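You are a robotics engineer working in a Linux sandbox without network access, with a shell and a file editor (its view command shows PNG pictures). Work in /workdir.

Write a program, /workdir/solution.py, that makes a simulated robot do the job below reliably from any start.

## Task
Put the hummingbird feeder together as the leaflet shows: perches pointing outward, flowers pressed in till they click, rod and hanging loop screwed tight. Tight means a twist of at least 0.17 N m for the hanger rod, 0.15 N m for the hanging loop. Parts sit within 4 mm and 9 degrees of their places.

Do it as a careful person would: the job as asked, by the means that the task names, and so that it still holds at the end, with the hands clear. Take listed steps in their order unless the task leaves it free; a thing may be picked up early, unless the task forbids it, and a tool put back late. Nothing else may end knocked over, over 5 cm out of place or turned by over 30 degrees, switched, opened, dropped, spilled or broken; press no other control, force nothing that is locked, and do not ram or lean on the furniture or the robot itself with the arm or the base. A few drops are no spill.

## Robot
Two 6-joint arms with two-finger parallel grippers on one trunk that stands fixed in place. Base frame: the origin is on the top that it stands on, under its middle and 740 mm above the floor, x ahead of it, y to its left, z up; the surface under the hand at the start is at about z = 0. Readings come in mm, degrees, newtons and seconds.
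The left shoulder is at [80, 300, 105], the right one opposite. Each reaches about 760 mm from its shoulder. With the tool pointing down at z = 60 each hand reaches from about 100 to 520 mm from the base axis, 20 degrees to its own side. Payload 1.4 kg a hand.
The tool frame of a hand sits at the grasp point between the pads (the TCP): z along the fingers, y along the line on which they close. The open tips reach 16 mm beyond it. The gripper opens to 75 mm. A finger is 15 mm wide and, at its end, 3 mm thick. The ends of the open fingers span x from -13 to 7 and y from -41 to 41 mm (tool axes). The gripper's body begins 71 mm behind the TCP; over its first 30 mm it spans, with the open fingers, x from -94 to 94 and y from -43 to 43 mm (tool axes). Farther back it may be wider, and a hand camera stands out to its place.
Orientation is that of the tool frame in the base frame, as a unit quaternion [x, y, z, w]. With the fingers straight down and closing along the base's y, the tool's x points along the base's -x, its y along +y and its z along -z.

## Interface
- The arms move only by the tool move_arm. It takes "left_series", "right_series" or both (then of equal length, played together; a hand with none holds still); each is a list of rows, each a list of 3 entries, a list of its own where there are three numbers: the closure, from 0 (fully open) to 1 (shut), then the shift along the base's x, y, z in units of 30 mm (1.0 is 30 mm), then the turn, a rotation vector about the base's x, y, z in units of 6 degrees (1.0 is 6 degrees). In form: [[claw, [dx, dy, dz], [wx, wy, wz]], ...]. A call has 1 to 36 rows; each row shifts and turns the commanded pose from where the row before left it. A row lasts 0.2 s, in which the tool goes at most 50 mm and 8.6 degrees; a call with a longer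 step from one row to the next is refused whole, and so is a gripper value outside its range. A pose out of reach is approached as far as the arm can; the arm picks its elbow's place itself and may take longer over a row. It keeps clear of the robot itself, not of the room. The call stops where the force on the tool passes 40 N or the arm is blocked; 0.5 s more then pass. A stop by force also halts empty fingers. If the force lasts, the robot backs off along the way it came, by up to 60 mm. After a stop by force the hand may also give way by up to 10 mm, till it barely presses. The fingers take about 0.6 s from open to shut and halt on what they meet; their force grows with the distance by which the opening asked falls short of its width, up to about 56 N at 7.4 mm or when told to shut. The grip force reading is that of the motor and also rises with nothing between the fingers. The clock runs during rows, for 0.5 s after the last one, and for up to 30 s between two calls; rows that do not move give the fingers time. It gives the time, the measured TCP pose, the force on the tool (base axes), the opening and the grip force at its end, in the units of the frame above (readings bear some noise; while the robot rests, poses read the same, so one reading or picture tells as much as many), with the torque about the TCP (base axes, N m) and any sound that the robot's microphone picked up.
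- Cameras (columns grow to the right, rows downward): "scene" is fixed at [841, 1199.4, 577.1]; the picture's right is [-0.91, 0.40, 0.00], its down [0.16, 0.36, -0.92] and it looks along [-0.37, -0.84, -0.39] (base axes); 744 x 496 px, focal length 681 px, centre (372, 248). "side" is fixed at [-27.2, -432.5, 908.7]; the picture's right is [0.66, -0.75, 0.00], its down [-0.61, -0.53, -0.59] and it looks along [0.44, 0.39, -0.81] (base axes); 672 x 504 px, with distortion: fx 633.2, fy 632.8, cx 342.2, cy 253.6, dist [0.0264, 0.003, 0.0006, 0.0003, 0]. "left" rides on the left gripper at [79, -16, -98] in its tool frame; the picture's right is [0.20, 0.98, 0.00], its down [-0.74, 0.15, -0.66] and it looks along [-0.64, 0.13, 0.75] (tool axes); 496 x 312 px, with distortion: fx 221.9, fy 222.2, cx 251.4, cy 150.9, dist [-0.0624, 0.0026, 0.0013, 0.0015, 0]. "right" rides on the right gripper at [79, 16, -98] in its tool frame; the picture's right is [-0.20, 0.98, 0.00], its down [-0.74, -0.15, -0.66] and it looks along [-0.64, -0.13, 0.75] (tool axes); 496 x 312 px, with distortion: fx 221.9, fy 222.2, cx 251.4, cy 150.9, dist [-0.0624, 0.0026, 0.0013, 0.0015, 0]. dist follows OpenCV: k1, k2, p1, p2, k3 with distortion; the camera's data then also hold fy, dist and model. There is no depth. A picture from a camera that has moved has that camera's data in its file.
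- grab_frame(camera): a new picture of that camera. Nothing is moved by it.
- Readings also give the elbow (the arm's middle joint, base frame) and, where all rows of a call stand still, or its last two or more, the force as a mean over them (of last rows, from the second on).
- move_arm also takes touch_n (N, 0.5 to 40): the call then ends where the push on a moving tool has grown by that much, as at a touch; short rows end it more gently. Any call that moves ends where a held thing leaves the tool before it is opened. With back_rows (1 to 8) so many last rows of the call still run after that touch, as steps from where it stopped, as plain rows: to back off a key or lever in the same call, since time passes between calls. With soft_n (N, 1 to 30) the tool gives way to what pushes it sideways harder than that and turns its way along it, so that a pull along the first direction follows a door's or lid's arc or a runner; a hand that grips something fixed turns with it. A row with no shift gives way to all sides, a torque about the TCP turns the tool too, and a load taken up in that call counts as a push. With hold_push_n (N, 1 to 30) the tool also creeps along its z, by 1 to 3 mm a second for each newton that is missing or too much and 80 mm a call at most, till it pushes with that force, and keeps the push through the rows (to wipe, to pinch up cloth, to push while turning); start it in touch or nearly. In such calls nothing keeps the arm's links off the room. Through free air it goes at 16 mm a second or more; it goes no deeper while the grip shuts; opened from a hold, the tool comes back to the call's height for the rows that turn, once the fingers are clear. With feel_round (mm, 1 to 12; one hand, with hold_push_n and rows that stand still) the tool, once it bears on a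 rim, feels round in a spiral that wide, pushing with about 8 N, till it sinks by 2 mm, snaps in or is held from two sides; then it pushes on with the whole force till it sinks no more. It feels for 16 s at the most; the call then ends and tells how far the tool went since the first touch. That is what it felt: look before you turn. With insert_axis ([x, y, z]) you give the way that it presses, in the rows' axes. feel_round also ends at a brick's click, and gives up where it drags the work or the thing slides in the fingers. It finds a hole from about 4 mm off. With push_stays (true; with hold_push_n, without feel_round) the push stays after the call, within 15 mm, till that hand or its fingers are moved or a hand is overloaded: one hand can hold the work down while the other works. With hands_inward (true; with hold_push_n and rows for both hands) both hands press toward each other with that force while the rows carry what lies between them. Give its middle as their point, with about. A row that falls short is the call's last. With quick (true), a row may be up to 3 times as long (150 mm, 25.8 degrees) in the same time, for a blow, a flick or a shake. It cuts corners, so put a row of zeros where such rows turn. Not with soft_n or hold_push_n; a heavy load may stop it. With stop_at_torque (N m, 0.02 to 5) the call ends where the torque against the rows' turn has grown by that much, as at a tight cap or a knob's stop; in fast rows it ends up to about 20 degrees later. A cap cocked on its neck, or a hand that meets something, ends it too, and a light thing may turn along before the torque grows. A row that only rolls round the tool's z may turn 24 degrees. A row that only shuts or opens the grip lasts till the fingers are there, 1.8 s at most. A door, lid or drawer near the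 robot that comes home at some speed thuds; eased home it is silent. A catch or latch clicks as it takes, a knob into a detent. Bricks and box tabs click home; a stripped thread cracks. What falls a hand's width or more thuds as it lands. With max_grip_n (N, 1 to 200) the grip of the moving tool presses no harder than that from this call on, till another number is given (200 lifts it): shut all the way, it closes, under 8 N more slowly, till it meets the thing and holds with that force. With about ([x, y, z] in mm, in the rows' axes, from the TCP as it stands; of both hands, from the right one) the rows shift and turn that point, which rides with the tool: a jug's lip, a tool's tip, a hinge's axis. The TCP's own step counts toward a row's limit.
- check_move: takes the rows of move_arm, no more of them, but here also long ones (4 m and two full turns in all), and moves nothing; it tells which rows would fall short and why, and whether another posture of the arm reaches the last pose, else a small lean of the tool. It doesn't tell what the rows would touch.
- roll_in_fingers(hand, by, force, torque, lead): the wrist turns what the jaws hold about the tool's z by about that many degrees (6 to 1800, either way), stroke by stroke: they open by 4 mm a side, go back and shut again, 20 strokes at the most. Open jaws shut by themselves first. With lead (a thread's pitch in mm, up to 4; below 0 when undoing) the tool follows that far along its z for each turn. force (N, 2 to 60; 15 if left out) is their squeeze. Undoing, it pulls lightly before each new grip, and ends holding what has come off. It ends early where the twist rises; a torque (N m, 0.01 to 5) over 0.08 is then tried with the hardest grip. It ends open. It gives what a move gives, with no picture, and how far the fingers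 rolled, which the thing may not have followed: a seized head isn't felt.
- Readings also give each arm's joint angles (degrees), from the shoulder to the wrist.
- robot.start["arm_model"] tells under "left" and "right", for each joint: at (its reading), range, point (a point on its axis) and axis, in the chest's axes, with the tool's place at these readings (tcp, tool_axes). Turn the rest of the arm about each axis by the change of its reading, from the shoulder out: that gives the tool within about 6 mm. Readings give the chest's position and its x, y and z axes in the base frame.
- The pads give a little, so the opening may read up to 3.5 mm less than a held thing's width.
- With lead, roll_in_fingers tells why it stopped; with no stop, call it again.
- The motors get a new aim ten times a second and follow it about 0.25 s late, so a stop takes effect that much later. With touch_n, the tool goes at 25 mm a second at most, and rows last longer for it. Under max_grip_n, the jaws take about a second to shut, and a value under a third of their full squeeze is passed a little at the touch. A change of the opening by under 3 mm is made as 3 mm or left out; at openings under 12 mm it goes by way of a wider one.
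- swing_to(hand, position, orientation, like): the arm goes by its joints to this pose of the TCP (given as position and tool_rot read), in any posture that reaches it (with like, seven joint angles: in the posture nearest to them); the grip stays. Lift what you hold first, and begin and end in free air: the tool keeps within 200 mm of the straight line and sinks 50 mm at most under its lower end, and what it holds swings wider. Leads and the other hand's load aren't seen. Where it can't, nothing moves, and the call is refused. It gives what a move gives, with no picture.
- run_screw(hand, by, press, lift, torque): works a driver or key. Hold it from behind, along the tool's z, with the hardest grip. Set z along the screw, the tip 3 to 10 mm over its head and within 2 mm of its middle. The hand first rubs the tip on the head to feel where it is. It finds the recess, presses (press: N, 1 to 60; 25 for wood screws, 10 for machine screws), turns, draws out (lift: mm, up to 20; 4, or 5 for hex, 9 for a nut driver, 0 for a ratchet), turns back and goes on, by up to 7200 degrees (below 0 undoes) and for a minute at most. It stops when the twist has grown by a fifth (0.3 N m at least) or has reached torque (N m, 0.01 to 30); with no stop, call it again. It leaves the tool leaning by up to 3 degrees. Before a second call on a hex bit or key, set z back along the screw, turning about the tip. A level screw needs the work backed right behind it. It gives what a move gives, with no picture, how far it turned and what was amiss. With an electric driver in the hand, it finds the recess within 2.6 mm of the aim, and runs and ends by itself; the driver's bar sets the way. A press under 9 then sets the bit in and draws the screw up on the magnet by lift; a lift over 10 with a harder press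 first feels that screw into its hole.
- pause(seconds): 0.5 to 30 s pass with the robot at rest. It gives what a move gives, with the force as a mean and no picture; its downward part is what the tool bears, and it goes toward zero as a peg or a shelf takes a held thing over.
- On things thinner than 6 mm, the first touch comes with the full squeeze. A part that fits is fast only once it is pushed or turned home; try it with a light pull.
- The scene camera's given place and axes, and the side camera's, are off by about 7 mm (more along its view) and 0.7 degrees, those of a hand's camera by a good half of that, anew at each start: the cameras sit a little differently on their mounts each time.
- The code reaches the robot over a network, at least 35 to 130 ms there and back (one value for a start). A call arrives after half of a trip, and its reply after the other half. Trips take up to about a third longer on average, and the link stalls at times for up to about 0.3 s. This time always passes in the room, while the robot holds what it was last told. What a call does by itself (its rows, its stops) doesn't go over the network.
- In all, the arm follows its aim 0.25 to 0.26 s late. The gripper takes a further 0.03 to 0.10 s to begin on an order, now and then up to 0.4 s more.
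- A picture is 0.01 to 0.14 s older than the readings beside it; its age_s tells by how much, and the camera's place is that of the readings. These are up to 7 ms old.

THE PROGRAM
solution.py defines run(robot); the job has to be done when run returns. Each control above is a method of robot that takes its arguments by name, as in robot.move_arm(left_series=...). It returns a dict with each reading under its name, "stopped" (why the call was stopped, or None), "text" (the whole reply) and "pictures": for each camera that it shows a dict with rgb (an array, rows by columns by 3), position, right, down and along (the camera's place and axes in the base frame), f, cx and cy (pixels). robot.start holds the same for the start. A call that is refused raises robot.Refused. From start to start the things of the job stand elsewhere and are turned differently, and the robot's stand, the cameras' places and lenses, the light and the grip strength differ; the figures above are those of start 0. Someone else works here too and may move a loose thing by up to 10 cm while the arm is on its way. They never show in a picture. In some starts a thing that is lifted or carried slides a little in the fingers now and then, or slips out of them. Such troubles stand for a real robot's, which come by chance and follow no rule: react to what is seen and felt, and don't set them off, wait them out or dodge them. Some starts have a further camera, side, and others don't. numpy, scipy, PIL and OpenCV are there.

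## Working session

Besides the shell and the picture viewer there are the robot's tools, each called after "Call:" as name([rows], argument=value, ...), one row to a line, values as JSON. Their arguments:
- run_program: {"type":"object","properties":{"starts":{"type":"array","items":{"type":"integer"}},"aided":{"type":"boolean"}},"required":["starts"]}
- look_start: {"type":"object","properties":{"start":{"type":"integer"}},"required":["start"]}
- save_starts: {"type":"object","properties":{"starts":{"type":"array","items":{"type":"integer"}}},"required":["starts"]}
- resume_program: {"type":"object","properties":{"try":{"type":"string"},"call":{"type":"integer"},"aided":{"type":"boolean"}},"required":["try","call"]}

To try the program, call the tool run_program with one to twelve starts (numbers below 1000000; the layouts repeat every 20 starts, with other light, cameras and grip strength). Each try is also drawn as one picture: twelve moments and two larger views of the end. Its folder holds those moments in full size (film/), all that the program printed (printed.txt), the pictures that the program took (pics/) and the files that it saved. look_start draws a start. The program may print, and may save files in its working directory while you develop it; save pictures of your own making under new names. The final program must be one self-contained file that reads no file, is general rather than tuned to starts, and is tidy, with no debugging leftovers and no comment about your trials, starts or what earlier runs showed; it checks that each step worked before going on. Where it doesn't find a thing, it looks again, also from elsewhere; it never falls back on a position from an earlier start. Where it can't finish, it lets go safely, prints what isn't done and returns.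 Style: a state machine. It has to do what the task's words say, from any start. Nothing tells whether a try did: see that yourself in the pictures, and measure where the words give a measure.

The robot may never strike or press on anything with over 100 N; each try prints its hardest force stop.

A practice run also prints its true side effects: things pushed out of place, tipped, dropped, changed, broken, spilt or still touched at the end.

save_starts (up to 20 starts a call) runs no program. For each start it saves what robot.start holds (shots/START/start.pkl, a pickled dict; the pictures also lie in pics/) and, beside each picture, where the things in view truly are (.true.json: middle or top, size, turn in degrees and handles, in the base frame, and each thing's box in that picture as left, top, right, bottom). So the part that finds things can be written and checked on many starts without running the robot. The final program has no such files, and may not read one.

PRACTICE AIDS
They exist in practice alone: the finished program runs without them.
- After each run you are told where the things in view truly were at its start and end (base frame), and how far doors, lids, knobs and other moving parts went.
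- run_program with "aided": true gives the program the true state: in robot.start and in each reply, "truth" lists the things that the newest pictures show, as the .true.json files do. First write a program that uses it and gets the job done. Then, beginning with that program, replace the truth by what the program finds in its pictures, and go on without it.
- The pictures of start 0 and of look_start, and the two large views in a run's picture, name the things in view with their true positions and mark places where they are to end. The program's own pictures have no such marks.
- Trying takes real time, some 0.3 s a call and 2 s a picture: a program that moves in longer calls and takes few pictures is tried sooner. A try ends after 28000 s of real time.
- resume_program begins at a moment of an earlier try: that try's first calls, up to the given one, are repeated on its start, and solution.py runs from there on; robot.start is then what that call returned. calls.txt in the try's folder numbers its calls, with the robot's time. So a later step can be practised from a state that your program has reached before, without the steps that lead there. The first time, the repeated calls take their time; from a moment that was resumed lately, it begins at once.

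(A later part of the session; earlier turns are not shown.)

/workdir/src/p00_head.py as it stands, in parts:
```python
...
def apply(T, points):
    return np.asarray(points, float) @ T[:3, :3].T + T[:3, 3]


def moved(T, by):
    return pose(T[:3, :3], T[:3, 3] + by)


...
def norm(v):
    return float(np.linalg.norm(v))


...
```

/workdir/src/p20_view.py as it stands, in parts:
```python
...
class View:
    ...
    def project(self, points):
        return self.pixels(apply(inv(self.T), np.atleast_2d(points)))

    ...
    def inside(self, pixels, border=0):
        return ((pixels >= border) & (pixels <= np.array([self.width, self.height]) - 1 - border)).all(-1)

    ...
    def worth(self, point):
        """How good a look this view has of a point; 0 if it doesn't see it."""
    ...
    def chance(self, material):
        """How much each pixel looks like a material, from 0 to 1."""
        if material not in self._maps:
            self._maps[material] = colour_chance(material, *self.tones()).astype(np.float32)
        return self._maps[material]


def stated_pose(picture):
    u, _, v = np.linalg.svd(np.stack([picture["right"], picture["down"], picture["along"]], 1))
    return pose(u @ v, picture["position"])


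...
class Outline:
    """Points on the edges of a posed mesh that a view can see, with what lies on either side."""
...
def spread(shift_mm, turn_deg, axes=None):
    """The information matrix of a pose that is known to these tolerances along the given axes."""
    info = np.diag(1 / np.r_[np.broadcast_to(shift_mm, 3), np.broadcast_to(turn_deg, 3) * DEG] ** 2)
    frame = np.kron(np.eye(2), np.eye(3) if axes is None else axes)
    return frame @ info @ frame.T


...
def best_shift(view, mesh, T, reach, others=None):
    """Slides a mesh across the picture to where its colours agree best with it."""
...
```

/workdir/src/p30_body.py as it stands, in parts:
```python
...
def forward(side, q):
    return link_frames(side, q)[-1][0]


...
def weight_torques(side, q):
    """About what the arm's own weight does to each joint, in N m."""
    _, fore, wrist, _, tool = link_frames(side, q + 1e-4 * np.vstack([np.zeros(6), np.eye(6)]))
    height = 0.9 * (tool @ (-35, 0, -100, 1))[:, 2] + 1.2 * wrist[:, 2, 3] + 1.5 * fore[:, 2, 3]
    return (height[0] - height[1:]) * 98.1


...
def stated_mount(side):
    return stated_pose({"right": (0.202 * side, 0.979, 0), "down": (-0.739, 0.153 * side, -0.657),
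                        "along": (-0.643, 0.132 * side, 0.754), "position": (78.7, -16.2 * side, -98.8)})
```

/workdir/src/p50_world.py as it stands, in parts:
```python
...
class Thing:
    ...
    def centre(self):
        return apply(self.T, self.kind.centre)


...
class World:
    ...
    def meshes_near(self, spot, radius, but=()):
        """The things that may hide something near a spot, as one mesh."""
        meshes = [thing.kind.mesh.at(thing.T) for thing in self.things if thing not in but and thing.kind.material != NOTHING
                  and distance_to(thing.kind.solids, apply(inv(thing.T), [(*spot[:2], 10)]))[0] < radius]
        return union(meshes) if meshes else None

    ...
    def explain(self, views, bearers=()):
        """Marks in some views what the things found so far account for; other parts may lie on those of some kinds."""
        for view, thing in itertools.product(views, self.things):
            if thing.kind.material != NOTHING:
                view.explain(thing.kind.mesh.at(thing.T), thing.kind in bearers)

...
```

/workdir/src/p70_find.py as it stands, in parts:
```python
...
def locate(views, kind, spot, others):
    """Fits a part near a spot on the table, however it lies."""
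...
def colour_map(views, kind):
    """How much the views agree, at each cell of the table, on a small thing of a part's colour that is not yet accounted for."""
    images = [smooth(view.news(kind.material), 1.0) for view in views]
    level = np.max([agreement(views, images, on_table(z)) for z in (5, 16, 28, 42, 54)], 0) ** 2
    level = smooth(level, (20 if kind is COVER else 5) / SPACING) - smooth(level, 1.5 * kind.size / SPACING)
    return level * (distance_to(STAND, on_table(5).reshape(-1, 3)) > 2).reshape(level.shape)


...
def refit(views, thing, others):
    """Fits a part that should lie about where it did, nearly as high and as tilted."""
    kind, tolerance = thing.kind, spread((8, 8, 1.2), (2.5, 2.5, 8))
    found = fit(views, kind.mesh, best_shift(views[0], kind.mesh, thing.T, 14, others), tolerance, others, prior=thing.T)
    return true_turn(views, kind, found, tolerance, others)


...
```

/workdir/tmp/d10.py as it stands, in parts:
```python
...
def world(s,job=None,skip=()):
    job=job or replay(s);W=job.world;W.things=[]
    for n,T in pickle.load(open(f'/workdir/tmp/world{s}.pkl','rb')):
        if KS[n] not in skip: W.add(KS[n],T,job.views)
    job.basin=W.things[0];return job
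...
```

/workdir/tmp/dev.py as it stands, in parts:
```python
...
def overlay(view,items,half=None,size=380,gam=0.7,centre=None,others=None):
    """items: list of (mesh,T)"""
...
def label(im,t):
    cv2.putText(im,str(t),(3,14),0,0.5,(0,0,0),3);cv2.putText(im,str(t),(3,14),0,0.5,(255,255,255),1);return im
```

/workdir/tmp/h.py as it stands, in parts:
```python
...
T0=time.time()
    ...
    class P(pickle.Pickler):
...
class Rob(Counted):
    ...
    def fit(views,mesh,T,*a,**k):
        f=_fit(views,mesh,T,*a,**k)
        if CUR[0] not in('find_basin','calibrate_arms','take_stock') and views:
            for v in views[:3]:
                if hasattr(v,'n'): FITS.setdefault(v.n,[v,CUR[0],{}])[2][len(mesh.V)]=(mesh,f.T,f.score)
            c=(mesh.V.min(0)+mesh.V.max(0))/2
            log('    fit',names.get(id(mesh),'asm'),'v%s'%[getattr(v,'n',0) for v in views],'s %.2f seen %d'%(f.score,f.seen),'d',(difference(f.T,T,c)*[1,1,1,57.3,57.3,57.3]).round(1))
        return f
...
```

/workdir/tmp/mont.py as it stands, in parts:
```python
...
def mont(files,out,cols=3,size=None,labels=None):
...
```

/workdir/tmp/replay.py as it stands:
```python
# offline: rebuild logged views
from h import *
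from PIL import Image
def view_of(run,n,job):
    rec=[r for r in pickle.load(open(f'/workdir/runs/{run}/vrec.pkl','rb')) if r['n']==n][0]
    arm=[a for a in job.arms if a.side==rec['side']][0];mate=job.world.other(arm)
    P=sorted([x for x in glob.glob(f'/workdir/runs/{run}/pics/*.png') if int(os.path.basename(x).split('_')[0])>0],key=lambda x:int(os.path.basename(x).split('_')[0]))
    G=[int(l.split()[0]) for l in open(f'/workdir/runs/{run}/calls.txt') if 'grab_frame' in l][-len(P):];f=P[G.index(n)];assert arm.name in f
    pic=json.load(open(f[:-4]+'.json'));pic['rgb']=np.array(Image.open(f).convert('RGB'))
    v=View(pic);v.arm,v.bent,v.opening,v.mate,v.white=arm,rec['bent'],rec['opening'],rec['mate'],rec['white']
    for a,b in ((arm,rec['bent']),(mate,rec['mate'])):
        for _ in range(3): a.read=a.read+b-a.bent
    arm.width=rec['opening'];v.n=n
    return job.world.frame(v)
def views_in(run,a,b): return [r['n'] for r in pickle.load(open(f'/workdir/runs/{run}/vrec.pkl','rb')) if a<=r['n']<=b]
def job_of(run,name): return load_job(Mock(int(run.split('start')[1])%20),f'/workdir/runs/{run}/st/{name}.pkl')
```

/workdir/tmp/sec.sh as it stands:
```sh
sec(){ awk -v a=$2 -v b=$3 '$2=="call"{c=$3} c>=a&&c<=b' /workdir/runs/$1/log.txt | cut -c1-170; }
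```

```bash
cd /workdir && . tmp/sec.sh; sec 049_start4 744 835 | grep -v "press 0\|line err" | awk '/^search/{s=1} /^choose/{s=0} !(s&&/fit/)' | head -120
```

```text
choose_part call 744 t 1631
  plan loop [ 536. -459.    8.] [ 0.18  0.96 -0.2 ] right mount w 19.7 cost 7.0 tilts 41 59 to [258. -28. 153.]
approach call 744 t 1631
   grip 75 -> 73.1 g 0.1
    fit loop v[749] s 0.94 seen 266 d [-0.7  0.9  1.5  0.1 -1.   0.7]
grasp call 749 t 1649
   grip 32 -> 31.9 g 0.0
    fit loop v[752, 749] s 0.81 seen 714 d [ 0.6 -0.1 -0.2  0.5 -1.6  1.1]
   nod to 11.0 at 10.8 F [-3.1  1.2  1.6] 
   grip 0 -> 19.1 g 32.2
    fit loop v[757] s 0.77 seen 422 d [-0.7  1.6 -0.8  1.3 -0.4 -0.8]
line_up call 757 t 1662
lay_down call 757 t 1662
    fit loop v[759] s 0.94 seen 424 d [ 0.3 -0.2 -1.1  0.1  0.1 -0. ]
   nod to 0.0 at 3.1 F [-1.7  0.9  6.1] 
   grip 44 -> 43.8 g 0.1
  truth [336.0, -364.0, 25.0] 32.0 0 mine [ 333.4 -375.5   30.5] 
search call 763 t 1680
take_stock call 769 t 1686
  stock [] leads []
choose_part call 769 t 1686
  plan loop [ 334. -365.   24.] [0. 0. 1.] right mount w 19.7 cost 2.6 tilts 22 22 to [258. -28. 153.]
approach call 769 t 1686
   grip 75 -> 75.1 g 0.0
    fit loop v[773] s 0.95 seen 179 d [ 0.   0.3 -1.1  0.4  0.5 -1.3]
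grasp call 773 t 1700
   grip 32 -> 32.2 g 0.1
    fit loop v[776, 773] s 0.90 seen 349 d [-0.2 -0.1  0.  -0.4  0.5  0.2]
   nod to 7.0 at 8.9 F [-2.6  0.5  3.6] 
   grip 0 -> 18.8 g 32.3
    fit loop v[781] s 0.86 seen 188 d [0.9 0.9 0.5 0.5 1.2 0.3]
line_up call 781 t 1711
    fit asm v[783] s 0.77 seen 1555 d [-1.1  0.3  0.2 -0.2  0.3  0. ]
    fit loop v[783] s 0.59 seen 180 d [ 0.2 -0.  -1.  -1.8  0.  -0.9]
    fit loop v[783] s 0.56 seen 182 d [ 0.2  0.4  1.3 -1.6  1.  -0.5]
    fit loop v[783] s 0.38 seen 153 d [-0.9 -1.1 -3.2  8.8  0.8  1. ]
    fit loop v[783] s 0.52 seen 140 d [  0.2  -1.3  -3.8 -12.8  -5.4  -2.2]
    fit loop v[783] s 0.15 seen 197 d [ -0.9  -1.2  -0.3  -0.7   6.6 -13.1]
    fit loop v[783] s 0.18 seen 175 d [ -0.2  -0.5   0.5 -12.7 -11.4  -2. ]
   rel [ 2.9  2.1 21.3] [-0.4 -1.2  0.1] miss [ 3.7 -1.8]
    fit asm v[785] s 0.74 seen 1531 d [ 0.6  0.2  0.4  0.1 -0.1  0. ]
    fit loop v[785] s 0.65 seen 167 d [ 0.1  0.9  0.6 -1.3  0.2  1.1]
    fit loop v[785] s 0.62 seen 167 d [ 0.3  0.7  1.8 -1.   1.2  0.8]
    fit loop v[785] s 0.38 seen 138 d [ -0.8  -2.  -11.6   5.4   1.3   2. ]
    fit loop v[785] s 0.55 seen 161 d [ -0.1  -1.3  -5.5 -11.5  -3.9  -2.5]
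    fit loop v[785] s 0.20 seen 211 d [ -1.7  -2.5  -2.9  -5.3   4.6 -14.7]
    fit loop v[785] s 0.28 seen 176 d [  0.7   0.2  -0.2 -15.4 -11.2  -0.3]
    fit asm v[786] s 0.77 seen 1615 d [-0.5  0.3 -1.2  0.  -0.2 -0.2]
    fit loop v[786] s 0.98 seen 277 d [ 0.2  0.2  0.4 -0.5 -1.  -1.6]
   cross [-0.2 -0.3 -1.3] sights [-0.  -0.2 -1. ] [ 0.3 -0.8 -0.6]
   rel [ 2.4  1.8 22.6] [-0.4 -2.1  0.6] miss [ 3.7 -1.2]
enter call 786 t 1723
   hover miss [-0.3 -0.7] n 795  h 9.1
    fit asm v[796] s 0.74 seen 1708 d [-0.5  0.5  1.   0.1 -0.   0. ]
    fit loop v[796] s 0.58 seen 171 d [-0.1 -0.6 -0.6 -0.3 -0.2 -1.1]
    fit loop v[796] s 0.59 seen 157 d [ 0.2  0.  -0.5 -2.   1.7 -0.5]
    fit loop v[796] s 0.35 seen 155 d [-0.6 -0.7 -1.5 -0.3  2.1 -1.1]
    fit loop v[796] s 0.50 seen 151 d [  0.5   1.2   0.9 -17.9  -3.2  -1.1]
    fit loop v[796] s 0.25 seen 202 d [ 0.1 -1.2 -6.6 -4.7  7.8  6.6]
    fit loop v[796] s 0.21 seen 185 d [ -0.2  -0.3   5.3 -11.2 -10.4  -2.1]
    fit asm v[797] s 0.77 seen 1564 d [ 2.1  0.8  0.7 -0.  -0.4 -0.1]
    fit loop v[797] s 0.94 seen 282 d [-0.5  1.6  0.7  2.1 -0.9 -0.8]
   cross [-0.2 -0.2 -0.6] sights [-0.  -0.2 -1. ] [ 0.3 -0.7 -0.6]
   rel [1.3 0.5 8.4] [ 0.6  0.2 -0.2] miss [ 0.3 -1.4]
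   hover miss [-0.2 -0.1] n 799  h 10.3
    fit asm v[800] s 0.74 seen 1654 d [-0.   0.1  0.8 -0.   0.1  0.1]
    fit loop v[800] s 0.57 seen 172 d [-0.1  0.1  0.6 -0.2  0.2 -0.4]
    fit loop v[800] s 0.64 seen 151 d [-0.1  0.3  0.3 -1.5  2.1 -0.5]
    fit loop v[800] s 0.27 seen 169 d [-0.9 -0.6 -0.7 -1.3  2.4 -1.5]
    fit loop v[800] s 0.31 seen 149 d [  0.3  -0.4  -1.6 -11.1  -2.2   0.6]
    fit loop v[800] s 0.11 seen 216 d [ 0.5 -2.1 -9.6 -3.5  4.3  4.8]
    fit loop v[800] s 0.16 seen 200 d [-0.4  0.7  4.6 -9.  -8.9 -1. ]
    fit asm v[801] s 0.76 seen 1552 d [ 2.5  0.9  0.4  0.  -0.7 -0.1]
    fit loop v[801] s 0.94 seen 283 d [-0.3  1.8  0.7  2.7 -1.  -0.6]
   cross [-0.3 -0.3 -0.6] sights [-0.  -0.2 -1. ] [ 0.3 -0.7 -0.6]
   rel [ 0.2 -0.4 10.4] [0.6 0.3 0.2] miss [-0.1  0.1]
   nod to 154.5 at 160.7 F [-2.6 -2.8  2.6]  h 7.4
    fit asm v[803] s 0.76 seen 1756 d [ 1.   0.   0.5 -0.1 -0.1 -0.1]
    fit loop v[803] s 0.63 seen 166 d [ 0.1  0.3 -0.1 -1.9  0.3  0.8]
    fit loop v[803] s 0.57 seen 155 d [ 0.   0.6  0.6 -2.3  2.   0.9]
    fit loop v[803] s 0.30 seen 173 d [-0.9 -1.  -1.4 -4.4  3.4 -0.9]
    fit loop v[803] s 0.59 seen 140 d [  0.6  -0.6  -2.1 -14.2  -4.9  -1.7]
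    fit loop v[803] s 0.14 seen 219 d [  0.7  -0.8 -11.6  -4.4   3.5   3.4]
    fit loop v[803] s 0.17 seen 266 d [ -0.1   1.5   6.1 -11.5  -5.7  -1.3]
    fit asm v[804] s 0.77 seen 1577 d [ 2.   1.3  0.7  0.1 -0.5 -0. ]
    fit loop v[804] s 0.93 seen 283 d [-0.1  1.2  1.7  3.2 -1.2 -1.4]
   cross [-0.2 -0.2 -0.2] sights [-0.  -0.2 -1. ] [ 0.3 -0.7 -0.6]
   rel [ 0.5 -0.   7.1] [-0.4 -0.7  1.1] miss [-0.2 -0.5]
enter call 805 t 1752
   hover miss [-0.3 -0.3] n 809  h 10.2
    fit asm v[810] s 0.76 seen 1610 d [-0.2  0.6  0.3  0.1 -0.1 -0.1]
    fit loop v[810] s 0.59 seen 180 d [ 0.  -0.5 -1.   0.3 -0.3 -0.6]
    fit loop v[810] s 0.56 seen 173 d [ 0.1  1.2  2.6 -1.   2.2  0.5]
    fit loop v[810] s 0.25 seen 175 d [0.4 0.4 7.  8.5 1.9 4.6]
    fit loop v[810] s 0.21 seen 176 d [-0.9 -1.   4.1 -5.3 -2.   1. ]
    fit loop v[810] s 0.10 seen 218 d [ 0.3 -2.  -9.6 -1.   0.7  2.6]
    fit loop v[810] s 0.22 seen 200 d [  0.1   0.6   5.3 -14.8  -9.9   0.8]
    fit asm v[811] s 0.78 seen 1577 d [ 3.   0.9  1.   0.1 -0.6  0.1]
    fit loop v[811] s 0.95 seen 288 d [-1.4  2.6  2.7  2.6 -1.2 -0.8]
   cross [-0.3 -0.3 -0.6] sights [ 0.  -0.2 -1. ] [ 0.3 -0.7 -0.6]
   rel [0.9 0.3 9.9] [0.6 0.5 0.2] miss [ 0.3 -0.7]
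   nod to 154.5 at 160.2 F [-2.5 -3.6  2.1]  h 6.9
    fit asm v[813] s 0.72 seen 1722 d [ 0.7  0.3  0.6 -0.1  0.1  0.2]
    fit loop v[813] s 0.58 seen 184 d [ 0.  -0.2 -0.   1.2 -0.6 -0.8]
    fit loop v[813] s 0.55 seen 167 d [-0.   1.9  3.7 -2.   2.5  0.4]
    fit loop v[813] s 0.35 seen 179 d [-1.2 -0.   0.  -3.9  3.  -2.1]
    fit loop v[813] s 0.26 seen 159 d [-0.2  0.1  1.6 -2.5 -2.7  1.5]
    fit loop v[813] s 0.13 seen 218 d [  0.6  -1.6 -10.   -2.5   3.7   4.9]
    fit loop v[813] s 0.27 seen 177 d [  0.4   1.7   7.6 -17.9  -8.9   0.3]
    fit asm v[814] s 0.75 seen 1539 d [ 2.7  1.   1.1  0.2 -0.7 -0.1]
    fit loop v[814] s 0.93 seen 295 d [-0.2  2.3  1.7  2.4 -1.2 -0.6]
   cross [-0.4 -0.3 -0.6] sights [-0.  -0.2 -1. ] [ 0.3 -0.7 -0.6]
   rel [0.2 0.7 7. ] [ 0.4  0.8 -0.3] miss [ 0.5 -0.4]
enter call 815 t 1765
   hover miss [-0.2 -0. ] n 819  h 11.8
    fit asm v[820] s 0.72 seen 1692 d [ 0.   0.1  0.6  0.  -0.  -0.1]
    fit loop v[820] s 0.67 seen 164 d [ 0.1 -0.4 -1.2 -0.1 -0.4 -0.1]
    fit loop v[820] s 0.62 seen 154 d [-0.1  0.1 -0.6 -1.   1.8  0.1]
    fit loop v[820] s 0.36 seen 171 d [-1.1 -0.2  0.5 -3.7  3.7 -0.7]
    fit loop v[820] s 0.37 seen 131 d [  0.3   0.1  -2.9 -10.2  -4.5   0.2]
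```

```bash
cd /workdir && . tmp/sec.sh; sec 049_start5 175 275 | grep "plan\|truth\|TROUBLE\|nod"; sec 049_start4 377 490 | grep  "plan\|truth\|TROUBLE\|stock \[\|call"; grep "stock \[" runs/049_start4/log.txt | head -4 | cut -c1-250;  sec 049_start9 376 430 | grep "plan\|truth\|TROUBLE\|nod"
```

```text
  plan perch [304. 229.  15.] [ 0. -0. -1.] left lay w 13.3 cost 38.5 tilts 0 47 to [144.  66.  46.]
   nod to 0.0 at 1.0 F [-1.4  1.   2.2] 
  truth [135.0, 56.0, 15.0] 57.0 175 mine [144.2  63.   27. ] 
  plan perch [135.  58.  15.] [ 0. -0. -1.] right lay w 13.3 cost 38.3 tilts 0 47 to [ 317. -230.   46.]
   nod to 0.0 at 0.6 F [-1.1 -1.4  3.6] 
  truth [321.0, -242.0, 15.0] 143.0 175 mine [ 315.7 -227.1   26.5] 
  plan perch [ 320. -242.   15.] [ 0.  0. -1.] right lay w 13.3 cost 38.0 tilts 30 33 to [232.  94.  45.]
   nod to 6.5 at 9.8 F [-0.8 -0.5  4. ] 
   nod to 0.0 at 0.4 F [-0.4 -1.5  0.7] 
  truth [246.0, 132.0, 14.0] -141.0 90 mine [236.1  99.9  25.1] 
  plan perch [246. 132.  14.] [ 0.36 -0.93 -0.01] left lay w 5.7 cost 17.4 tilts 36 65 to [ 314. -208.    4.]
   nod to 0.0 at 3.0 F [-0.5  3.4  0.8] 
  truth [315.0, -230.0, 6.0] -88.0 37 mine [ 321.8 -226.5   11.9] 
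  plan perch [ 313. -228.    5.] [-0.6   0.01  0.8 ] right mount w 13.3 cost 2.1 tilts 21 16 to [344.  96.  14.]
choose_part call 377 t 837
  plan flower [ 504. -122.   10.] [-0.  0.  1.] right mount w 30 cost 1.9 tilts 14 14 to [262. -69.  30.]
approach call 377 t 837
  TROUBLE the flower is not as it was seen
recover call 381 t 850
search call 385 t 854
take_stock call 392 t 870
  stock [('flower', 3)] leads [array([ 512., -120.])]
search call 392 t 870
take_stock call 398 t 883
  stock [('flower', 3)] leads [array([ 512., -116.])]
search call 398 t 883
take_stock call 426 t 965
  stock [('flower', 3)] leads [array([ 496., -124.])]
search call 426 t 965
take_stock call 434 t 992
  stock [] leads []
choose_part call 434 t 992
  plan flower [ 505. -121.   10.] [-0.  0.  1.] right mount w 30 cost 1.9 tilts 22 22 to [262. -69.  30.]
approach call 434 t 992
grasp call 437 t 1002
line_up call 445 t 1013
enter call 447 t 1018
push_home call 454 t 1031
check_part call 461 t 1044
  truth [260.0, -69.0, 40.0] 168.0 0 mine [260.  -69.   40.1] 
choose_part call 462 t 1044
  plan flower [480. 150.  10.] [ 0.62 -0.2   0.76] left lay w 30 cost 7.7 tilts 9 45 to [360. 377.   2.]
approach call 462 t 1044
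grasp call 466 t 1056
lay_down call 474 t 1068
  truth [364.0, 375.0, 11.0] 34.0 0 mine [359.7 376.7  10.3] 
search call 480 t 1082
take_stock call 486 t 1096
  stock [] leads []
choose_part call 486 t 1096
  plan flower [364. 375.  10.] [-0. -0.  1.] left mount w 30 cost 1.4 tilts 14 14 to [301. -11.  30.]
approach call 486 t 1096
grasp call 489 t 1105
  stock [('loop', 0), ('perch', 2)] leads [array([ 544., -468.]), array([ 104., -252.]), array([268., 360.])]
  stock [('perch', 3)] leads [array([ 104., -252.])]
  stock [('perch', 3)] leads [array([ 104., -252.])]
  stock [] leads []
  plan flower [268. 166.  10.] [ 0.  0. -1.] left lay w 8 cost 42.3 tilts 37 38 to [151. -34.  23.]
   nod to 14.7 at 18.8 F [-1.7  0.1  2.6] 
   nod to 0.0 at 1.4 F [-1.1  0.8  0.4] 
  truth [151.0, -39.0, 16.0] -1.0 90 mine [151.6 -42.9  19.6] 
  plan flower [151. -39.  16.] [-0.41  0.91 -0.02] right lay w 30 cost 9.5 tilts 46 45 to [145. -20.   2.]
   nod to 0.0 at 0.3 F [-0.5  0.1  1.2] 
  truth [306.0, -205.0, 11.0] -137.0 0 mine [ 305.1 -204.2   10.8] 
  plan flower [ 306. -204.   10.] [-0. -0.  1.] right mount w 30 cost 1.5 tilts 14 14 to [373.   3.  30.]
```

```bash
cd /workdir && . tmp/sec.sh; sec 049_start4 377 400 | grep fit | sort -k5 | awk '{print $2,$3,$4,$5,$6,$7,$8,$9}' | tail -12; cat > tmp/s4.py <<'PY'
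from replay import *
run='049_start4';job=job_of(run,'377_approach');th=job.move.thing;P=[]
for n in views_in(run,377,440):
    v=view_of(run,n,job)
    if not v.inside(v.project(th.centre),10)[0] or norm(v.T[:3,3]-th.centre)>330: continue
    f=refit([v],th,job.world.meshes_near(th.centre,40,[th]))
    P.append(label(overlay(v,[(FLOWER.mesh,f.T)],half=32,size=240,gam=1),'%d %.2f'%(n,f.score)))
    px=v.project(apply(th.T,(10,0,20.3)))[0].round().astype(int);print(n,v.rgb[px[1],px[0]],v.white,v.chance(YELLOW)[px[1],px[0]])
mont(P[:12],'/workdir/tmp/o.png',6)
PY
cd tmp; python s4.py; sed -n 1,125p ../src/p20_view.py
```

```text
flower v[381] s 0.06 seen 201 d [-0.6
381 [134. 119. 104.] [5.1  0.1  0.12] 0.004382065
387 [242. 200.  75.] [5.1  0.1  0.12] 0.9460411
389 [232. 189.  67.] [5.1  0.1  0.12] 0.94168574
392 [232. 190.  63.] [5.1  0.1  0.12] 0.9622084
394 [240. 197.  63.] [5.1  0.1  0.12] 0.96854335
396 [239. 197.  64.] [5.1  0.1  0.12] 0.9712829
398 [255. 216.  80.] [5.1  0.1  0.12] 0.97042876
428 [242. 200.  75.] [5.1  0.1  0.12] 0.9519239
431 [240. 200.  74.] [5.1  0.1  0.12] 0.953999
434 [255. 207.  67.] [5.1  0.1  0.12] 0.9576956
437 [225. 187.  69.] [5.1  0.1  0.12] 0.9541206
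440 [253. 203.  59.] [5.1  0.1  0.12] 0.9624519
# ---------------------------------------------------------------- pictures
class View:
    """A picture, the pose T of its camera, and what stands in front of the things looked for."""

    def __init__(self, picture, T=None, blockers=None):
        self.rgb = np.asarray(picture["rgb"]).astype(np.float32)
        self.height, self.width = self.rgb.shape[:2]
        self.focal = np.array([picture["f"], picture.get("fy", picture["f"])], float)
        self.centre = np.array([picture["cx"], picture["cy"]], float) - 0.5
        self.dist = np.asarray(picture.get("dist", np.zeros(5)), float)
        self.T = stated_pose(picture) if T is None else T
        self.blockers = blockers
        self.white = None
        self.clear = np.ones((self.height, self.width), np.float32)   # 0 where the robot is in the way
        self.known = np.zeros_like(self.clear)                        # 1 where a thing that has been found shows
        self._maps = {}

    def pixels(self, P):
        """Pixels of points that are given in the camera's frame."""
        x, y = (P[:, :2] / np.maximum(P[:, 2:], 1.0)).T
        k1, k2, p1, p2, k3 = self.dist
        r2 = np.minimum(x * x + y * y, 3.0)
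        k = 1 + r2 * (k1 + r2 * (k2 + r2 * k3))
        return np.c_[x * k + 2 * p1 * x * y + p2 * (r2 + 2 * x * x),
                     y * k + 2 * p2 * x * y + p1 * (r2 + 2 * y * y)] * self.focal + self.centre

    def project(self, points):
        return self.pixels(apply(inv(self.T), np.atleast_2d(points)))

    def rays(self, pixels):
        """Directions in the camera's frame, with a depth of one."""
        pixels = np.atleast_2d(pixels)
        rays = np.c_[(pixels - self.centre) / self.focal, np.ones(len(pixels))]
        for _ in range(8):
            rays[:, :2] += (pixels - self.pixels(rays)) / self.focal
        return rays

    def on_level(self, pixels, z):
        """Where the rays through pixels meet the level plane at height z."""
        d = self.rays(pixels) @ self.T[:3, :3].T
        return self.T[:3, 3] + d * ((z - self.T[2, 3]) / np.minimum(d[:, 2], -1e-3))[:, None]

    def inside(self, pixels, border=0):
        return ((pixels >= border) & (pixels <= np.array([self.width, self.height]) - 1 - border)).all(-1)

    def silhouette(self, mesh):
        """The pixels that a mesh covers."""
        P = apply(inv(self.T), mesh.V)
        mask = np.zeros((self.height, self.width), np.uint8)
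        facing = (mesh.N * (mesh.V[mesh.F[:, 0]] - self.T[:3, 3])).sum(1) < 0
        for corners in np.round(self.pixels(P) * 16).astype(np.int32)[mesh.F[facing & (P[mesh.F, 2] > 10).all(1)]]:
            cv2.fillConvexPoly(mask, corners, 1, cv2.LINE_8, 4)
        return mask

    def hide(self, balls):
        """Marks what the gripper and some balls cover as not seen."""
        mask = cv2.dilate(self.silhouette(self.blockers.at(self.T)), np.ones((11, 11), np.uint8))
        P = apply(inv(self.T), balls[:, :3])
        for centre, depth, radius in zip(self.pixels(P), P[:, 2], balls[:, 3]):
            if depth > 1.5 * radius:
                cv2.circle(mask, centre.astype(int).tolist(), int(1.2 * radius * self.focal[0] / depth + 4), 1, -1)
        self.clear = 1 - mask.astype(np.float32)

    def explain(self, mesh, bears=False):
        """Marks the pixels that a mesh accounts for; if it may bear other things, only those of its own colour."""
        silhouette, brush, material = self.silhouette(mesh), np.ones((5, 5), np.uint8), mesh.material[0]
        mask = cv2.dilate(silhouette, brush).astype(np.float32)
        if material == WOOD:
            mask *= self.chance(WOOD)
        elif bears:
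            mask -= cv2.erode(silhouette, brush) * (1 - self.chance(material))
        self.known = np.maximum(self.known, mask)

    def news(self, material):
        return self.chance(material) * (1 - self.known)

    def worth(self, point):
        """How good a look this view has of a point; 0 if it doesn't see it."""
        P = apply(inv(self.T), point)
        pixel = self.pixels(P[None])
        if P[2] < 0.55 * norm(P) or not self.inside(pixel, 4)[0]:
            return 0.0
        around = pixel + np.array([[0, 0], [1, 0], [-1, 0], [0, 1], [0, -1]]) * 14 * self.focal / P[2]
        return float((sample(self.clear, around[None])[0] * self.inside(around)).mean() ** 2 * 200 / max(norm(P), 120))

    def log_tones(self):
        r, g, b = cv2.split(np.log(cv2.GaussianBlur(self.rgb, (0, 0), 0.6) + 8))
        return np.dstack([(r + g + b) / 3, r - g, g - b])

    def own_white(self):
        """The tones of the table, going by this picture alone."""
        tones = self.log_tones()[::4, ::4].reshape(-1, 3)
        plain = (np.abs(tones[:, 1]) < 0.22) & (np.abs(tones[:, 2]) < 0.3) & (tones[:, 0] > np.percentile(tones[:, 0], 80) - 0.7)
        return np.median(tones[plain] if plain.sum() > 50 else tones, 0)

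    def balance(self, white):
        self.white, self._maps = white, {}

    def tones(self):
        """Log lightness, redness and yellowness of each pixel, measured from the table's."""
        if "tones" not in self._maps:
            self._maps["tones"] = cv2.split(self.log_tones() - (self.own_white() if self.white is None else self.white).astype(np.float32))
        return self._maps["tones"]

    def chance(self, material):
        """How much each pixel looks like a material, from 0 to 1."""
        if material not in self._maps:
            self._maps[material] = colour_chance(material, *self.tones()).astype(np.float32)
        return self._maps[material]


def stated_pose(picture):
    u, _, v = np.linalg.svd(np.stack([picture["right"], picture["down"], picture["along"]], 1))
    return pose(u @ v, picture["position"])


def colour_chance(material, light, red, yellow):
    if material == GREEN:
        return sigmoid((-red - 0.22) / 0.05)
    if material == RED:
        return sigmoid((red - 0.45) / 0.08) * sigmoid((0.3 * red - yellow) / 0.06)
    if material == YELLOW:
        return sigmoid((yellow - 0.42) / 0.08) * sigmoid((0.08 + 0.16 * yellow - red) / 0.04)
    if material == BRASS:
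        return sigmoid((yellow + 0.5 * red - 0.42) / 0.08) * sigmoid((0.8 * yellow - red) / 0.06)
```

View /workdir/tmp/o.png

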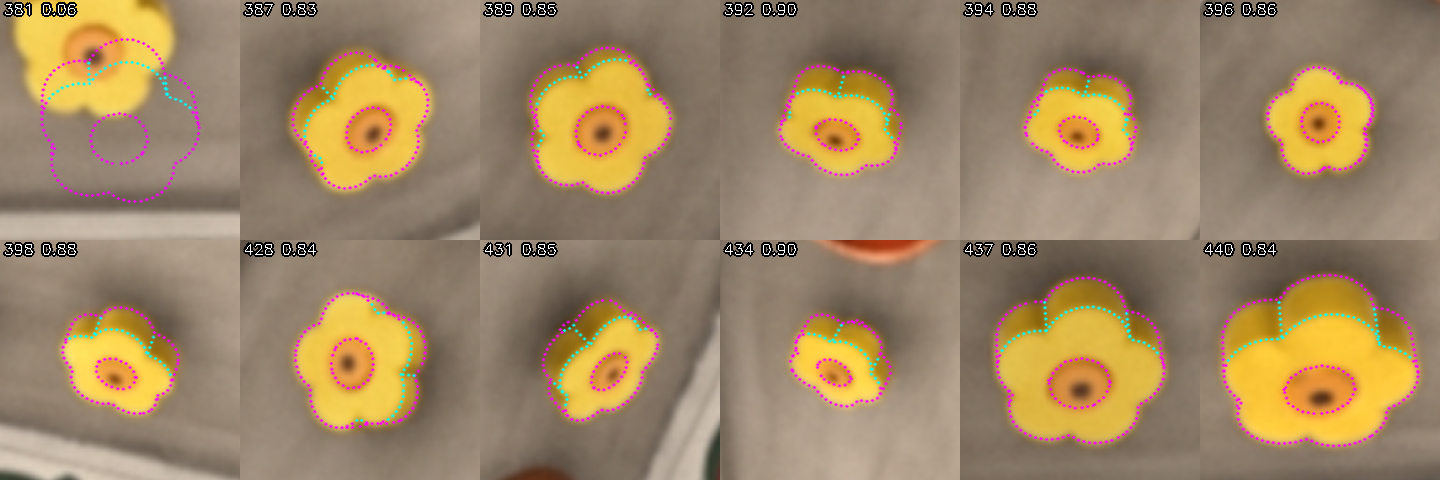

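```bash
cd /workdir && awk '$1>=377&&$1<=386' runs/049_start4/calls.txt | cut -c1-200; cat > tmp/s5.py <<'PY'
from replay import *
run='049_start4';job=job_of(run,'377_approach');th=job.move.thing;W=job.world
v=view_of(run,381,job)
im=overlay(v,[(t.kind.mesh,t.T) for t in W.things if t.kind.material!=NOTHING and len(Outline(v,t.kind.mesh,t.T,None,100).pixel)],half=250,size=750,centre=np.array([248,156.]),gam=1)[140:610]
W.things.remove(th)
V=[view_of(run,n,job) for n in (387,389,392)];W.explain(V,(BASIN,COVER))
for w in V: px=w.project(th.centre)[0].round().astype(int);print(w.known[px[1],px[0]],w.worth(th.centre))
lv=colour_map(V,FLOWER);print(lv.max(),TABLE[np.unravel_index(lv.argmax(),lv.shape)])
_fit=dev.fit
def fit2(*a,**k):
    f=_fit(*a,**k);print('  %.2f'%f.score,apply(a[2],FLOWER.centre).round(),a[2][2,:3],'->',apply(f.T,FLOWER.centre).round(),f.T[2,:3]);return f
dev.fit=fit2
spot=np.array([512,-120.]);f=locate(V,FLOWER,spot,W.meshes_near(spot,FLOWER.size+20));print(f.score)
print([(t.kind.name,t.centre.round()) for t in W.things if norm(t.centre[:2]-spot)<200])
cv2.imwrite('/workdir/tmp/o.png',im)
PY
cd tmp; python s5.py
```

```text
377 837.0 s grab_frame
378 843.1 s move_arm
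379 844.5 s move_arm
380 849.7 s move_arm
381 849.8 s grab_frame
382 851.4 s move_arm
383 852.1 s swing_to
384 853.7 s move_arm
385 854.5 s swing_to
386 856.7 s move_arm
0.0 0.9784152507781982
0.0 0.9841476082801819
0.0 0.8541348576545715
0.5120373683842372 [ 512. -120.]
  0.49 [ 505. -122.   10.] [-0. -0.  1.] -> [ 505. -121.    9.] [0.02 0.02 1.  ]
  0.25 [ 510. -125.   16.] [ 0.61 -0.79  0.07] -> [ 509. -125.   17.] [ 0.61 -0.79  0.05]
  0.30 [ 507. -120.   11.] [0.47 0.27 0.84] -> [ 505. -121.   10.] [0.26 0.01 0.97]
  0.35 [ 505. -117.   19.] [-0.16  0.85 -0.5 ] -> [ 504. -116.   20.] [-0.22  0.79 -0.57]
  0.49 [ 505. -122.   10.] [-0. -0.  1.] -> [ 505. -121.    9.] [0.02 0.02 1.  ]
  0.66 [ 505. -122.   22.] [ 0.  0. -1.] -> [ 505. -122.   21.] [-0.02 -0.02 -1.  ]
  0.42 [ 509. -118.   10.] [0.67 0.   0.74] -> [ 508. -120.   10.] [ 0.49 -0.12  0.86]
  0.43 [ 509. -123.   10.] [0.67 0.   0.74] -> [ 509. -124.   10.] [0.61 0.15 0.78]
  0.35 [ 505. -121.    9.] [0.01 0.03 1.  ] -> [ 504. -122.    9.] [0.01 0.01 1.  ]
  0.57 [ 505. -121.    9.] [0.01 0.03 1.  ] -> [ 505. -121.    9.] [0.02 0.01 1.  ]
  0.57 [ 505. -121.    9.] [0.02 0.02 1.  ] -> [ 505. -121.    9.] [0.02 0.01 1.  ]
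  0.56 [ 505. -121.    9.] [0.03 0.01 1.  ] -> [ 505. -121.    9.] [0.02 0.01 1.  ]
0.5662307523477687
[('leaflet', array([ 656., -159.,  133.])), ('moat', array([ 505., -197.,   10.])), ('rod', array([ 470., -310.,   66.]))]
```

View /workdir/tmp/o.png

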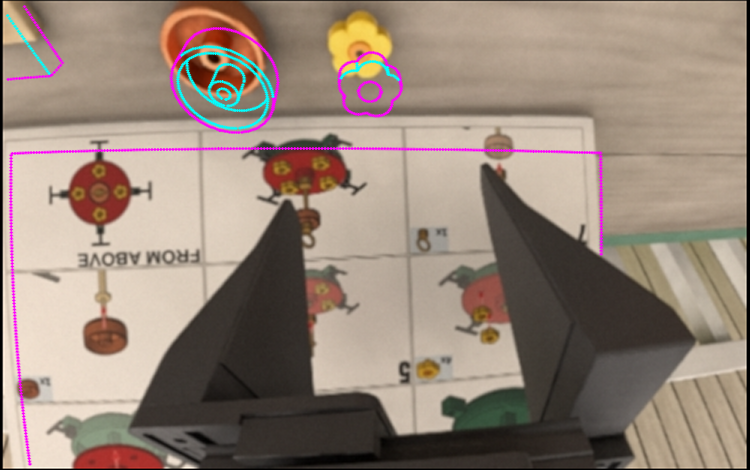

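```bash
cd /workdir/tmp && cat > s6.py <<'PY'
from replay import *
for run in sys.argv[1:]:
    R=pickle.load(open(f'/workdir/runs/{run}/vrec.pkl','rb'))
    P=sorted([x for x in glob.glob(f'/workdir/runs/{run}/pics/*.json') if 'true' not in x and int(os.path.basename(x).split('_')[0])>0],key=lambda x:int(os.path.basename(x).split('_')[0]))
    G=[int(l.split()[0]) for l in open(f'/workdir/runs/{run}/calls.txt') if 'grab_frame' in l][-len(P):]
    D=[]
    for r in R:
        j=json.load(open(P[G.index(r['n'])]));T=stated_pose(j);M=forward(r['side'],r['bent'])@stated_mount(r['side'])
        D.append((r['n'],*gap(T,M),j.get('age_s')))
    D=np.array(D,float);print(run,'median',np.median(D[:,1:],0),'worst',D[np.argsort(-D[:,2])[:4]].tolist().__repr__()[:0],D[np.argsort(-D[:,2])[:4]].round(2).tolist())
    if run=='049_start4': print(D[(D[:,0]>375)&(D[:,0]<393)])
PY
python s6.py 049_start4 049_start9 049_start3 048_start14; cat ../runs/049_start4/pics/001*.json | head -c 700; . ./sec.sh;  sec 049_start4 377 384;  sec 049_start9 271 275; sec 049_start3 192 196; sec 049_start4 116 120
```

```text
049_start4 median [3.24 0.59 0.03] worst  [[140.0, 4.93, 1.12, 0.04], [749.0, 5.05, 1.0, 0.03], [757.0, 5.63, 0.99, 0.02], [155.0, 4.31, 0.97, 0.02]]
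[[377.     2.15   0.74   0.03]
 [381.     3.94   0.8    0.04]
 [387.     4.53   0.79   0.04]
 [389.     5.26   0.67   0.04]
 [392.     3.74   0.77   0.04]]
049_start9 median [3.38 0.6  0.1 ] worst  [[799.0, 5.3, 0.98, 0.08], [458.0, 3.4, 0.97, 0.11], [81.0, 3.97, 0.96, 0.1], [791.0, 4.34, 0.95, 0.11]]
049_start3 median [3.31 0.68 0.04] worst  [[680.0, 4.86, 1.05, 0.05], [684.0, 5.11, 1.04, 0.05], [81.0, 5.49, 1.02, 0.05], [83.0, 3.99, 0.95, 0.04]]
048_start14 median [2.76 0.62 0.1 ] worst  [[81.0, 5.09, 1.28, 0.12], [83.0, 2.83, 1.08, 0.09], [227.0, 3.6, 1.01, 0.1], [209.0, 5.34, 1.01, 0.1]]
choose_part call 377 t 837
  plan flower [ 504. -122.   10.] [-0.  0.  1.] right mount w 30 cost 1.9 tilts 14 14 to [262. -69.  30.]
approach call 377 t 837
   grip 75 -> 75.1 g 0.1
    fit flower v[381] s 0.06 seen 201 d [-0.6 -0.8  1.4 -0.1 -0.3 -2.5]
  TROUBLE the flower is not as it was seen
recover call 381 t 850
   press 0 F [-1.   1.1 -0.2] 
   press 0 F [ 1.3  0.2 -0.2] 
choose_part call 271 t 560
  plan flower [309. 239.  10.] [-0. -0.  1.] left mount w 30 cost 1.2 tilts 7 7 to [279.  33.  30.]
approach call 271 t 560
   grip 75 -> 75.0 g 0.1
    fit flower v[275] s 0.00 seen 183 d [ 0.7  0.6  0.2  0.1 -0.2  0. ]
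  TROUBLE the flower is not as it was seen
recover call 275 t 572
   press 0 F [-0.3 -0.2 -0.3] 
   press 0 F [-0.5 -1.   1.5] 
choose_part call 192 t 437
  plan perch [332.  72.  14.] [ 0.36  0.93 -0.01] right lay w 5.7 cost 17.7 tilts 28 63 to [245. 126.  11.]
approach call 192 t 437
   grip 75 -> 75.0 g 0.0
    fit perch v[195] s 0.60 seen 183 d [ 0.4  0.2 -0.2 -0.1  0.6  0.9]
  TROUBLE the perch is not as it was seen
recover call 195 t 443
   press 0 F [-1.1  1.   1. ] 
   press 0 F [-0.4 -0.7 -0.2] 
take_stock call 116 t 346
  stock [] leads []
  cpu 8
choose_site call 116 t 346
  plan basin [323. -87.  34.] [0. 0. 1.] right lay w 14 cost 3.0 tilts 14 14 to [250. -20.   0.]
approach call 116 t 346
   grip 75 -> 75.1 g 0.0
    fit asm v[119] s 0.00 seen 527 d [ 3.   0.   0.1 -0.  -0.3  2.3]
    fit asm v[119] s 0.04 seen 638 d [13.2 -1.2 -1.7  0.4  2.8  1.3]
  TROUBLE the basin is not as it was seen
recover call 119 t 361
   press 0 F [-0.1  0.3  2. ] 
   press 0 F [ 0.3  0.2 -0. ] cat: '../runs/049_start4/pics/001*.json': No such file or directory
```

```bash
cd /workdir/tmp && cat > full.py <<'PY'
# full.py RUN:state_pickle:n ... -> whole pictures with the world's outlines
from replay import *
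L=[]
for a in sys.argv[1:]:
    run,st_,n=a.split(':');job=job_of(run,st_);W=job.world;v=view_of(run,int(n),job)
    items=[(t.kind.mesh,t.T) for t in W.things if t.kind.material!=NOTHING and t not in [x.load for x in job.arms] and len(Outline(v,t.kind.mesh,t.T,None,100).pixel)]
    L.append(label(overlay(v,items,half=248,size=620,centre=np.array([248,156.]),gam=1)[115:505].copy(),a))
while len(L)>1 and len(L)%2: L.append(0*L[0])
cv2.imwrite('/workdir/tmp/o.png',np.vstack([np.hstack(L[i:i+2]) for i in range(0,len(L),2)]))
PY
python full.py 049_start4:116_approach:119 049_start9:271_approach:275 049_start4:377_approach:377 049_start4:377_approach:387; grep "plan basin" ../runs/049_start4/log.txt; ls ../runs/049_start4/pics | sed -n 20,23p
```

```text
  plan basin [323. -87.  34.] [0. 0. 1.] right lay w 14 cost 3.0 tilts 14 14 to [250. -20.   0.]
  plan basin [399. -67.  34.] [-0.01 -0.01  1.  ] right lay w 14 cost 3.1 tilts 14 14 to [250. -20.   0.]
023_left.png
029_right.json
029_right.png
033_right.json
```

View /workdir/tmp/o.png

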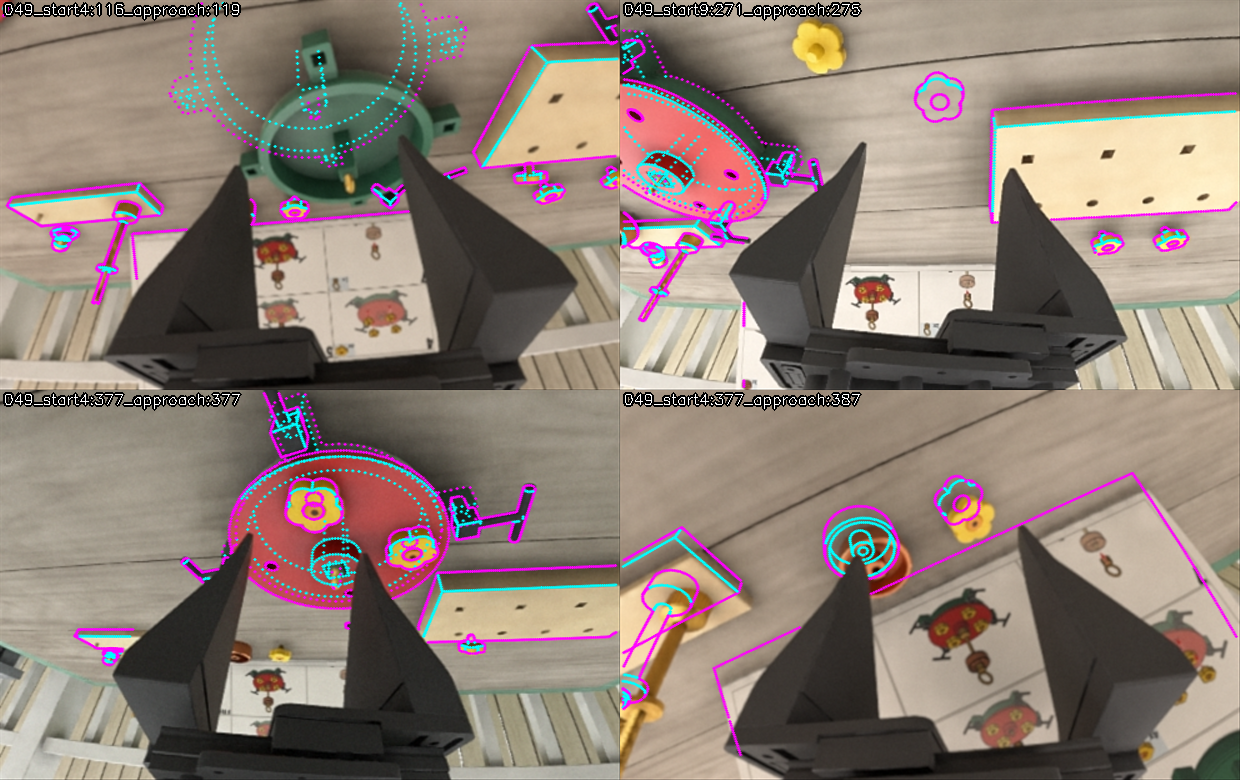

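```bash
cd /workdir/tmp && cat > s7.py <<'PY'
from replay import *
run='049_start4';job=job_of(run,'377_approach');th=job.move.thing;T0=moved(th.T,np.r_[503,-122,10.5]-apply(th.T,TC['flower']))
P=sorted([x for x in glob.glob(f'/workdir/runs/{run}/pics/*.json') if 'true' not in x and int(os.path.basename(x).split('_')[0])>0],key=lambda x:int(os.path.basename(x).split('_')[0]))
G=[int(l.split()[0]) for l in open(f'/workdir/runs/{run}/calls.txt') if 'grab_frame' in l][-len(P):]
for n in views_in(run,20,445):
    v=view_of(run,n,job)
    if v.worth(th.centre)<.45: continue
    f=fit([v],FLOWER.mesh,best_shift(v,FLOWER.mesh,T0,30),spread((20,20,1),(1,1,8)))
    j=json.load(open(P[G.index(n)]))
    print(n,v.arm.name,'%.2f'%f.score,'px',(v.project(apply(f.T,FLOWER.centre))-v.project(apply(T0,FLOWER.centre)))[0].round(1),'q',(v.bent/DEG).round(),'load',weight_torques(v.arm.side,v.bent).round(2),j.get('age_s'))
print([(a.name,a.offsets/DEG) for a in job.arms])
PY
python s7.py; awk '$1>=378&&$1<=392' ../runs/049_start4/calls.txt | tr '\n' ';'
```

```text
27 right 0.78 px [ 0.  -0.4] q [-13.  29.  62.  77.  46. 101.] load [ 0.    9.87  5.28  0.22 -0.47 -0.  ] 0.05
45 right 0.72 px [ 0.4 -0.1] q [ -9.  -9. 117.  72.  44.  95.] load [ 0.    3.8   5.19  0.01 -0.47  0.  ] 0.018
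55 left 0.85 px [-0.9 -0.2] q [-38.  20.  68.  78. -27. -27.] load [0.   8.38 5.21 0.2  0.29 0.04] 0.045
68 left 0.78 px [-0.4  0. ] q [ -22.   -0.  109.   47.  -47. -109.] load [0.   5.57 5.59 0.42 0.44 0.01] 0.029
116 right 0.73 px [-0.5  1.1] q [-31.   9. 108.  86.  64.  55.] load [ 0.    6.07  4.68 -0.38 -0.51 -0.01] 0.023
119 right 0.85 px [0.2 0.1] q [36. 14. 91. 68. -5. 26.] load [0.   7.57 5.27 0.08 0.02 0.  ] 0.042
133 right 0.86 px [-0.1  0.8] q [33. 33. 65. 76. -4. 19.] load [ 0.   10.25  5.23  0.07  0.02  0.  ] 0.023
140 right 0.00 px [-3.9  2.9] q [33. 30. 75. 65. -4. 19.] load [0.   9.98 5.33 0.14 0.01 0.  ] 0.036
149 right 0.89 px [ 0.2 -0.2] q [53. 11. 93. 70.  1. 16.] load [ 0.    6.99  5.26  0.06 -0.03 -0.  ] 0.031
151 right 0.82 px [0.2 0.1] q [ 46.  13.  88.  80.   1. 109.] load [ 0.    7.36  5.19 -0.   -0.08  0.  ] 0.035
191 left 0.87 px [-1.5  0.4] q [-61.  24.  89.  40. -10.  19.] load [ 0.    9.4   5.63  0.5   0.07 -0.  ] 0.029
196 left 0.79 px [-0.1  0.3] q [-60.  24.  93.  34. -11.  19.] load [0.   9.33 5.59 0.53 0.08 0.  ] 0.029
205 left 0.83 px [0.6 0.4] q [-60.  24.  93.  35. -11.  19.] load [0.   9.33 5.58 0.52 0.07 0.  ] 0.025
212 left 0.87 px [0.2 0.6] q [-60.  25.  88.  41. -11.  19.] load [0.   9.5  5.63 0.49 0.08 0.  ] 0.027
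215 left 0.91 px [0.4 0.6] q [-32.  51.  40.  68. -23.  49.] load [ 0.   12.69  5.45  0.38  0.16 -0.  ] 0.018
381 right 0.84 px [ -7.2 -26. ] q [21. 57. 25. 88. -0.  4.] load [ 0.   12.8   4.97  0.13 -0.   -0.  ] 0.037
387 right 0.85 px [ 9.4 15.9] q [10. 51. 42. 84. 18. 15.] load [ 0.   12.29  5.09 -0.02 -0.2  -0.02] 0.037
389 right 0.85 px [ 1.7 -0.6] q [14. 48. 45. 87.  5. 64.] load [ 0.   11.98  5.07 -0.03 -0.12 -0.  ] 0.038
392 right 0.91 px [-0.4 -0.5] q [  10.   31.   71.   71.   27. -103.] load [ 0.   10.12  5.38  0.19 -0.19  0.02] 0.042
394 right 0.89 px [-1.2  0.1] q [  12.   33.   62.   77.   18. -106.] load [ 0.   10.47  5.32  0.18 -0.1   0.02] 0.049
396 right 0.88 px [-0.2  0.4] q [  36.   31.   69.   75.  -25. -108.] load [ 0.   10.14  5.3   0.12  0.32 -0.  ] 0.027
398 right 0.88 px [-1.1 -0. ] q [ 36.  35.  59.  74. -21.  10.] load [ 0.   10.7   5.29  0.16  0.19  0.02] 0.025
405 left 0.95 px [ 0.6 -0.3] q [ -2.   8. 108.  57. -58. -82.] load [0.   6.43 5.17 0.09 0.53 0.02] 0.029
410 left 0.86 px [0.8 1.6] q [-71.  18. 101.  59.  55.  97.] load [ 0.    7.96  5.03  0.03 -0.52  0.01] 0.035
420 right 0.80 px [0.8 0.7] q [  48.   20.   85.   87.  -52. -110.] load [ 0.    8.2   5.02 -0.18  0.49 -0.04] 0.034
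428 right 0.85 px [0.6 0.2] q [  38.   14.  108.   38.  -22. -106.] load [0.   7.6  5.33 0.41 0.27 0.02] 0.042
431 right 0.83 px [-1.2 -0.4] q [ 33.  12. 101.  49. -25.  94.] load [ 0.    7.5   5.49  0.37  0.17 -0.03] 0.038
434 right 0.90 px [ 0.2 -0. ] q [   3.   11.   98.   52.   30. -104.] load [ 0.    7.39  5.59  0.42 -0.22  0.03] 0.025
437 right 0.86 px [0.5 0.3] q [21. 41. 57. 65. -1.  4.] load [ 0.   11.6   5.45  0.28  0.01 -0.  ] 0.046
440 right 0.84 px [-1.2 -1. ] q [21. 41. 67. 55. -1.  4.] load [ 0.   11.56  5.47  0.29  0.   -0.  ] 0.027
445 right 0.11 px [-6.6 20.2] q [21. 41. 64. 58. -1.  4.] load [ 0.   11.62  5.46  0.27  0.01 -0.  ] 0.021
[('left', array([-0.28,  0.23, -0.32,  0.32,  1.04, -3.08])), ('right', array([ 0.17, -0.14, -0.19, -5.44, -1.55,  2.31]))]
378 843.1 s move_arm;379 844.5 s move_arm;380 849.7 s move_arm;381 849.8 s grab_frame;382 851.4 s move_arm;383 852.1 s swing_to;384 853.7 s move_arm;385 854.5 s swing_to;386 856.7 s move_arm;387 856.8 s grab_frame;388 859.6 s move_arm;389 859.7 s grab_frame;390 867.7 s move_arm;391 869.9 s move_arm;392 870.0 s grab_frame;
```

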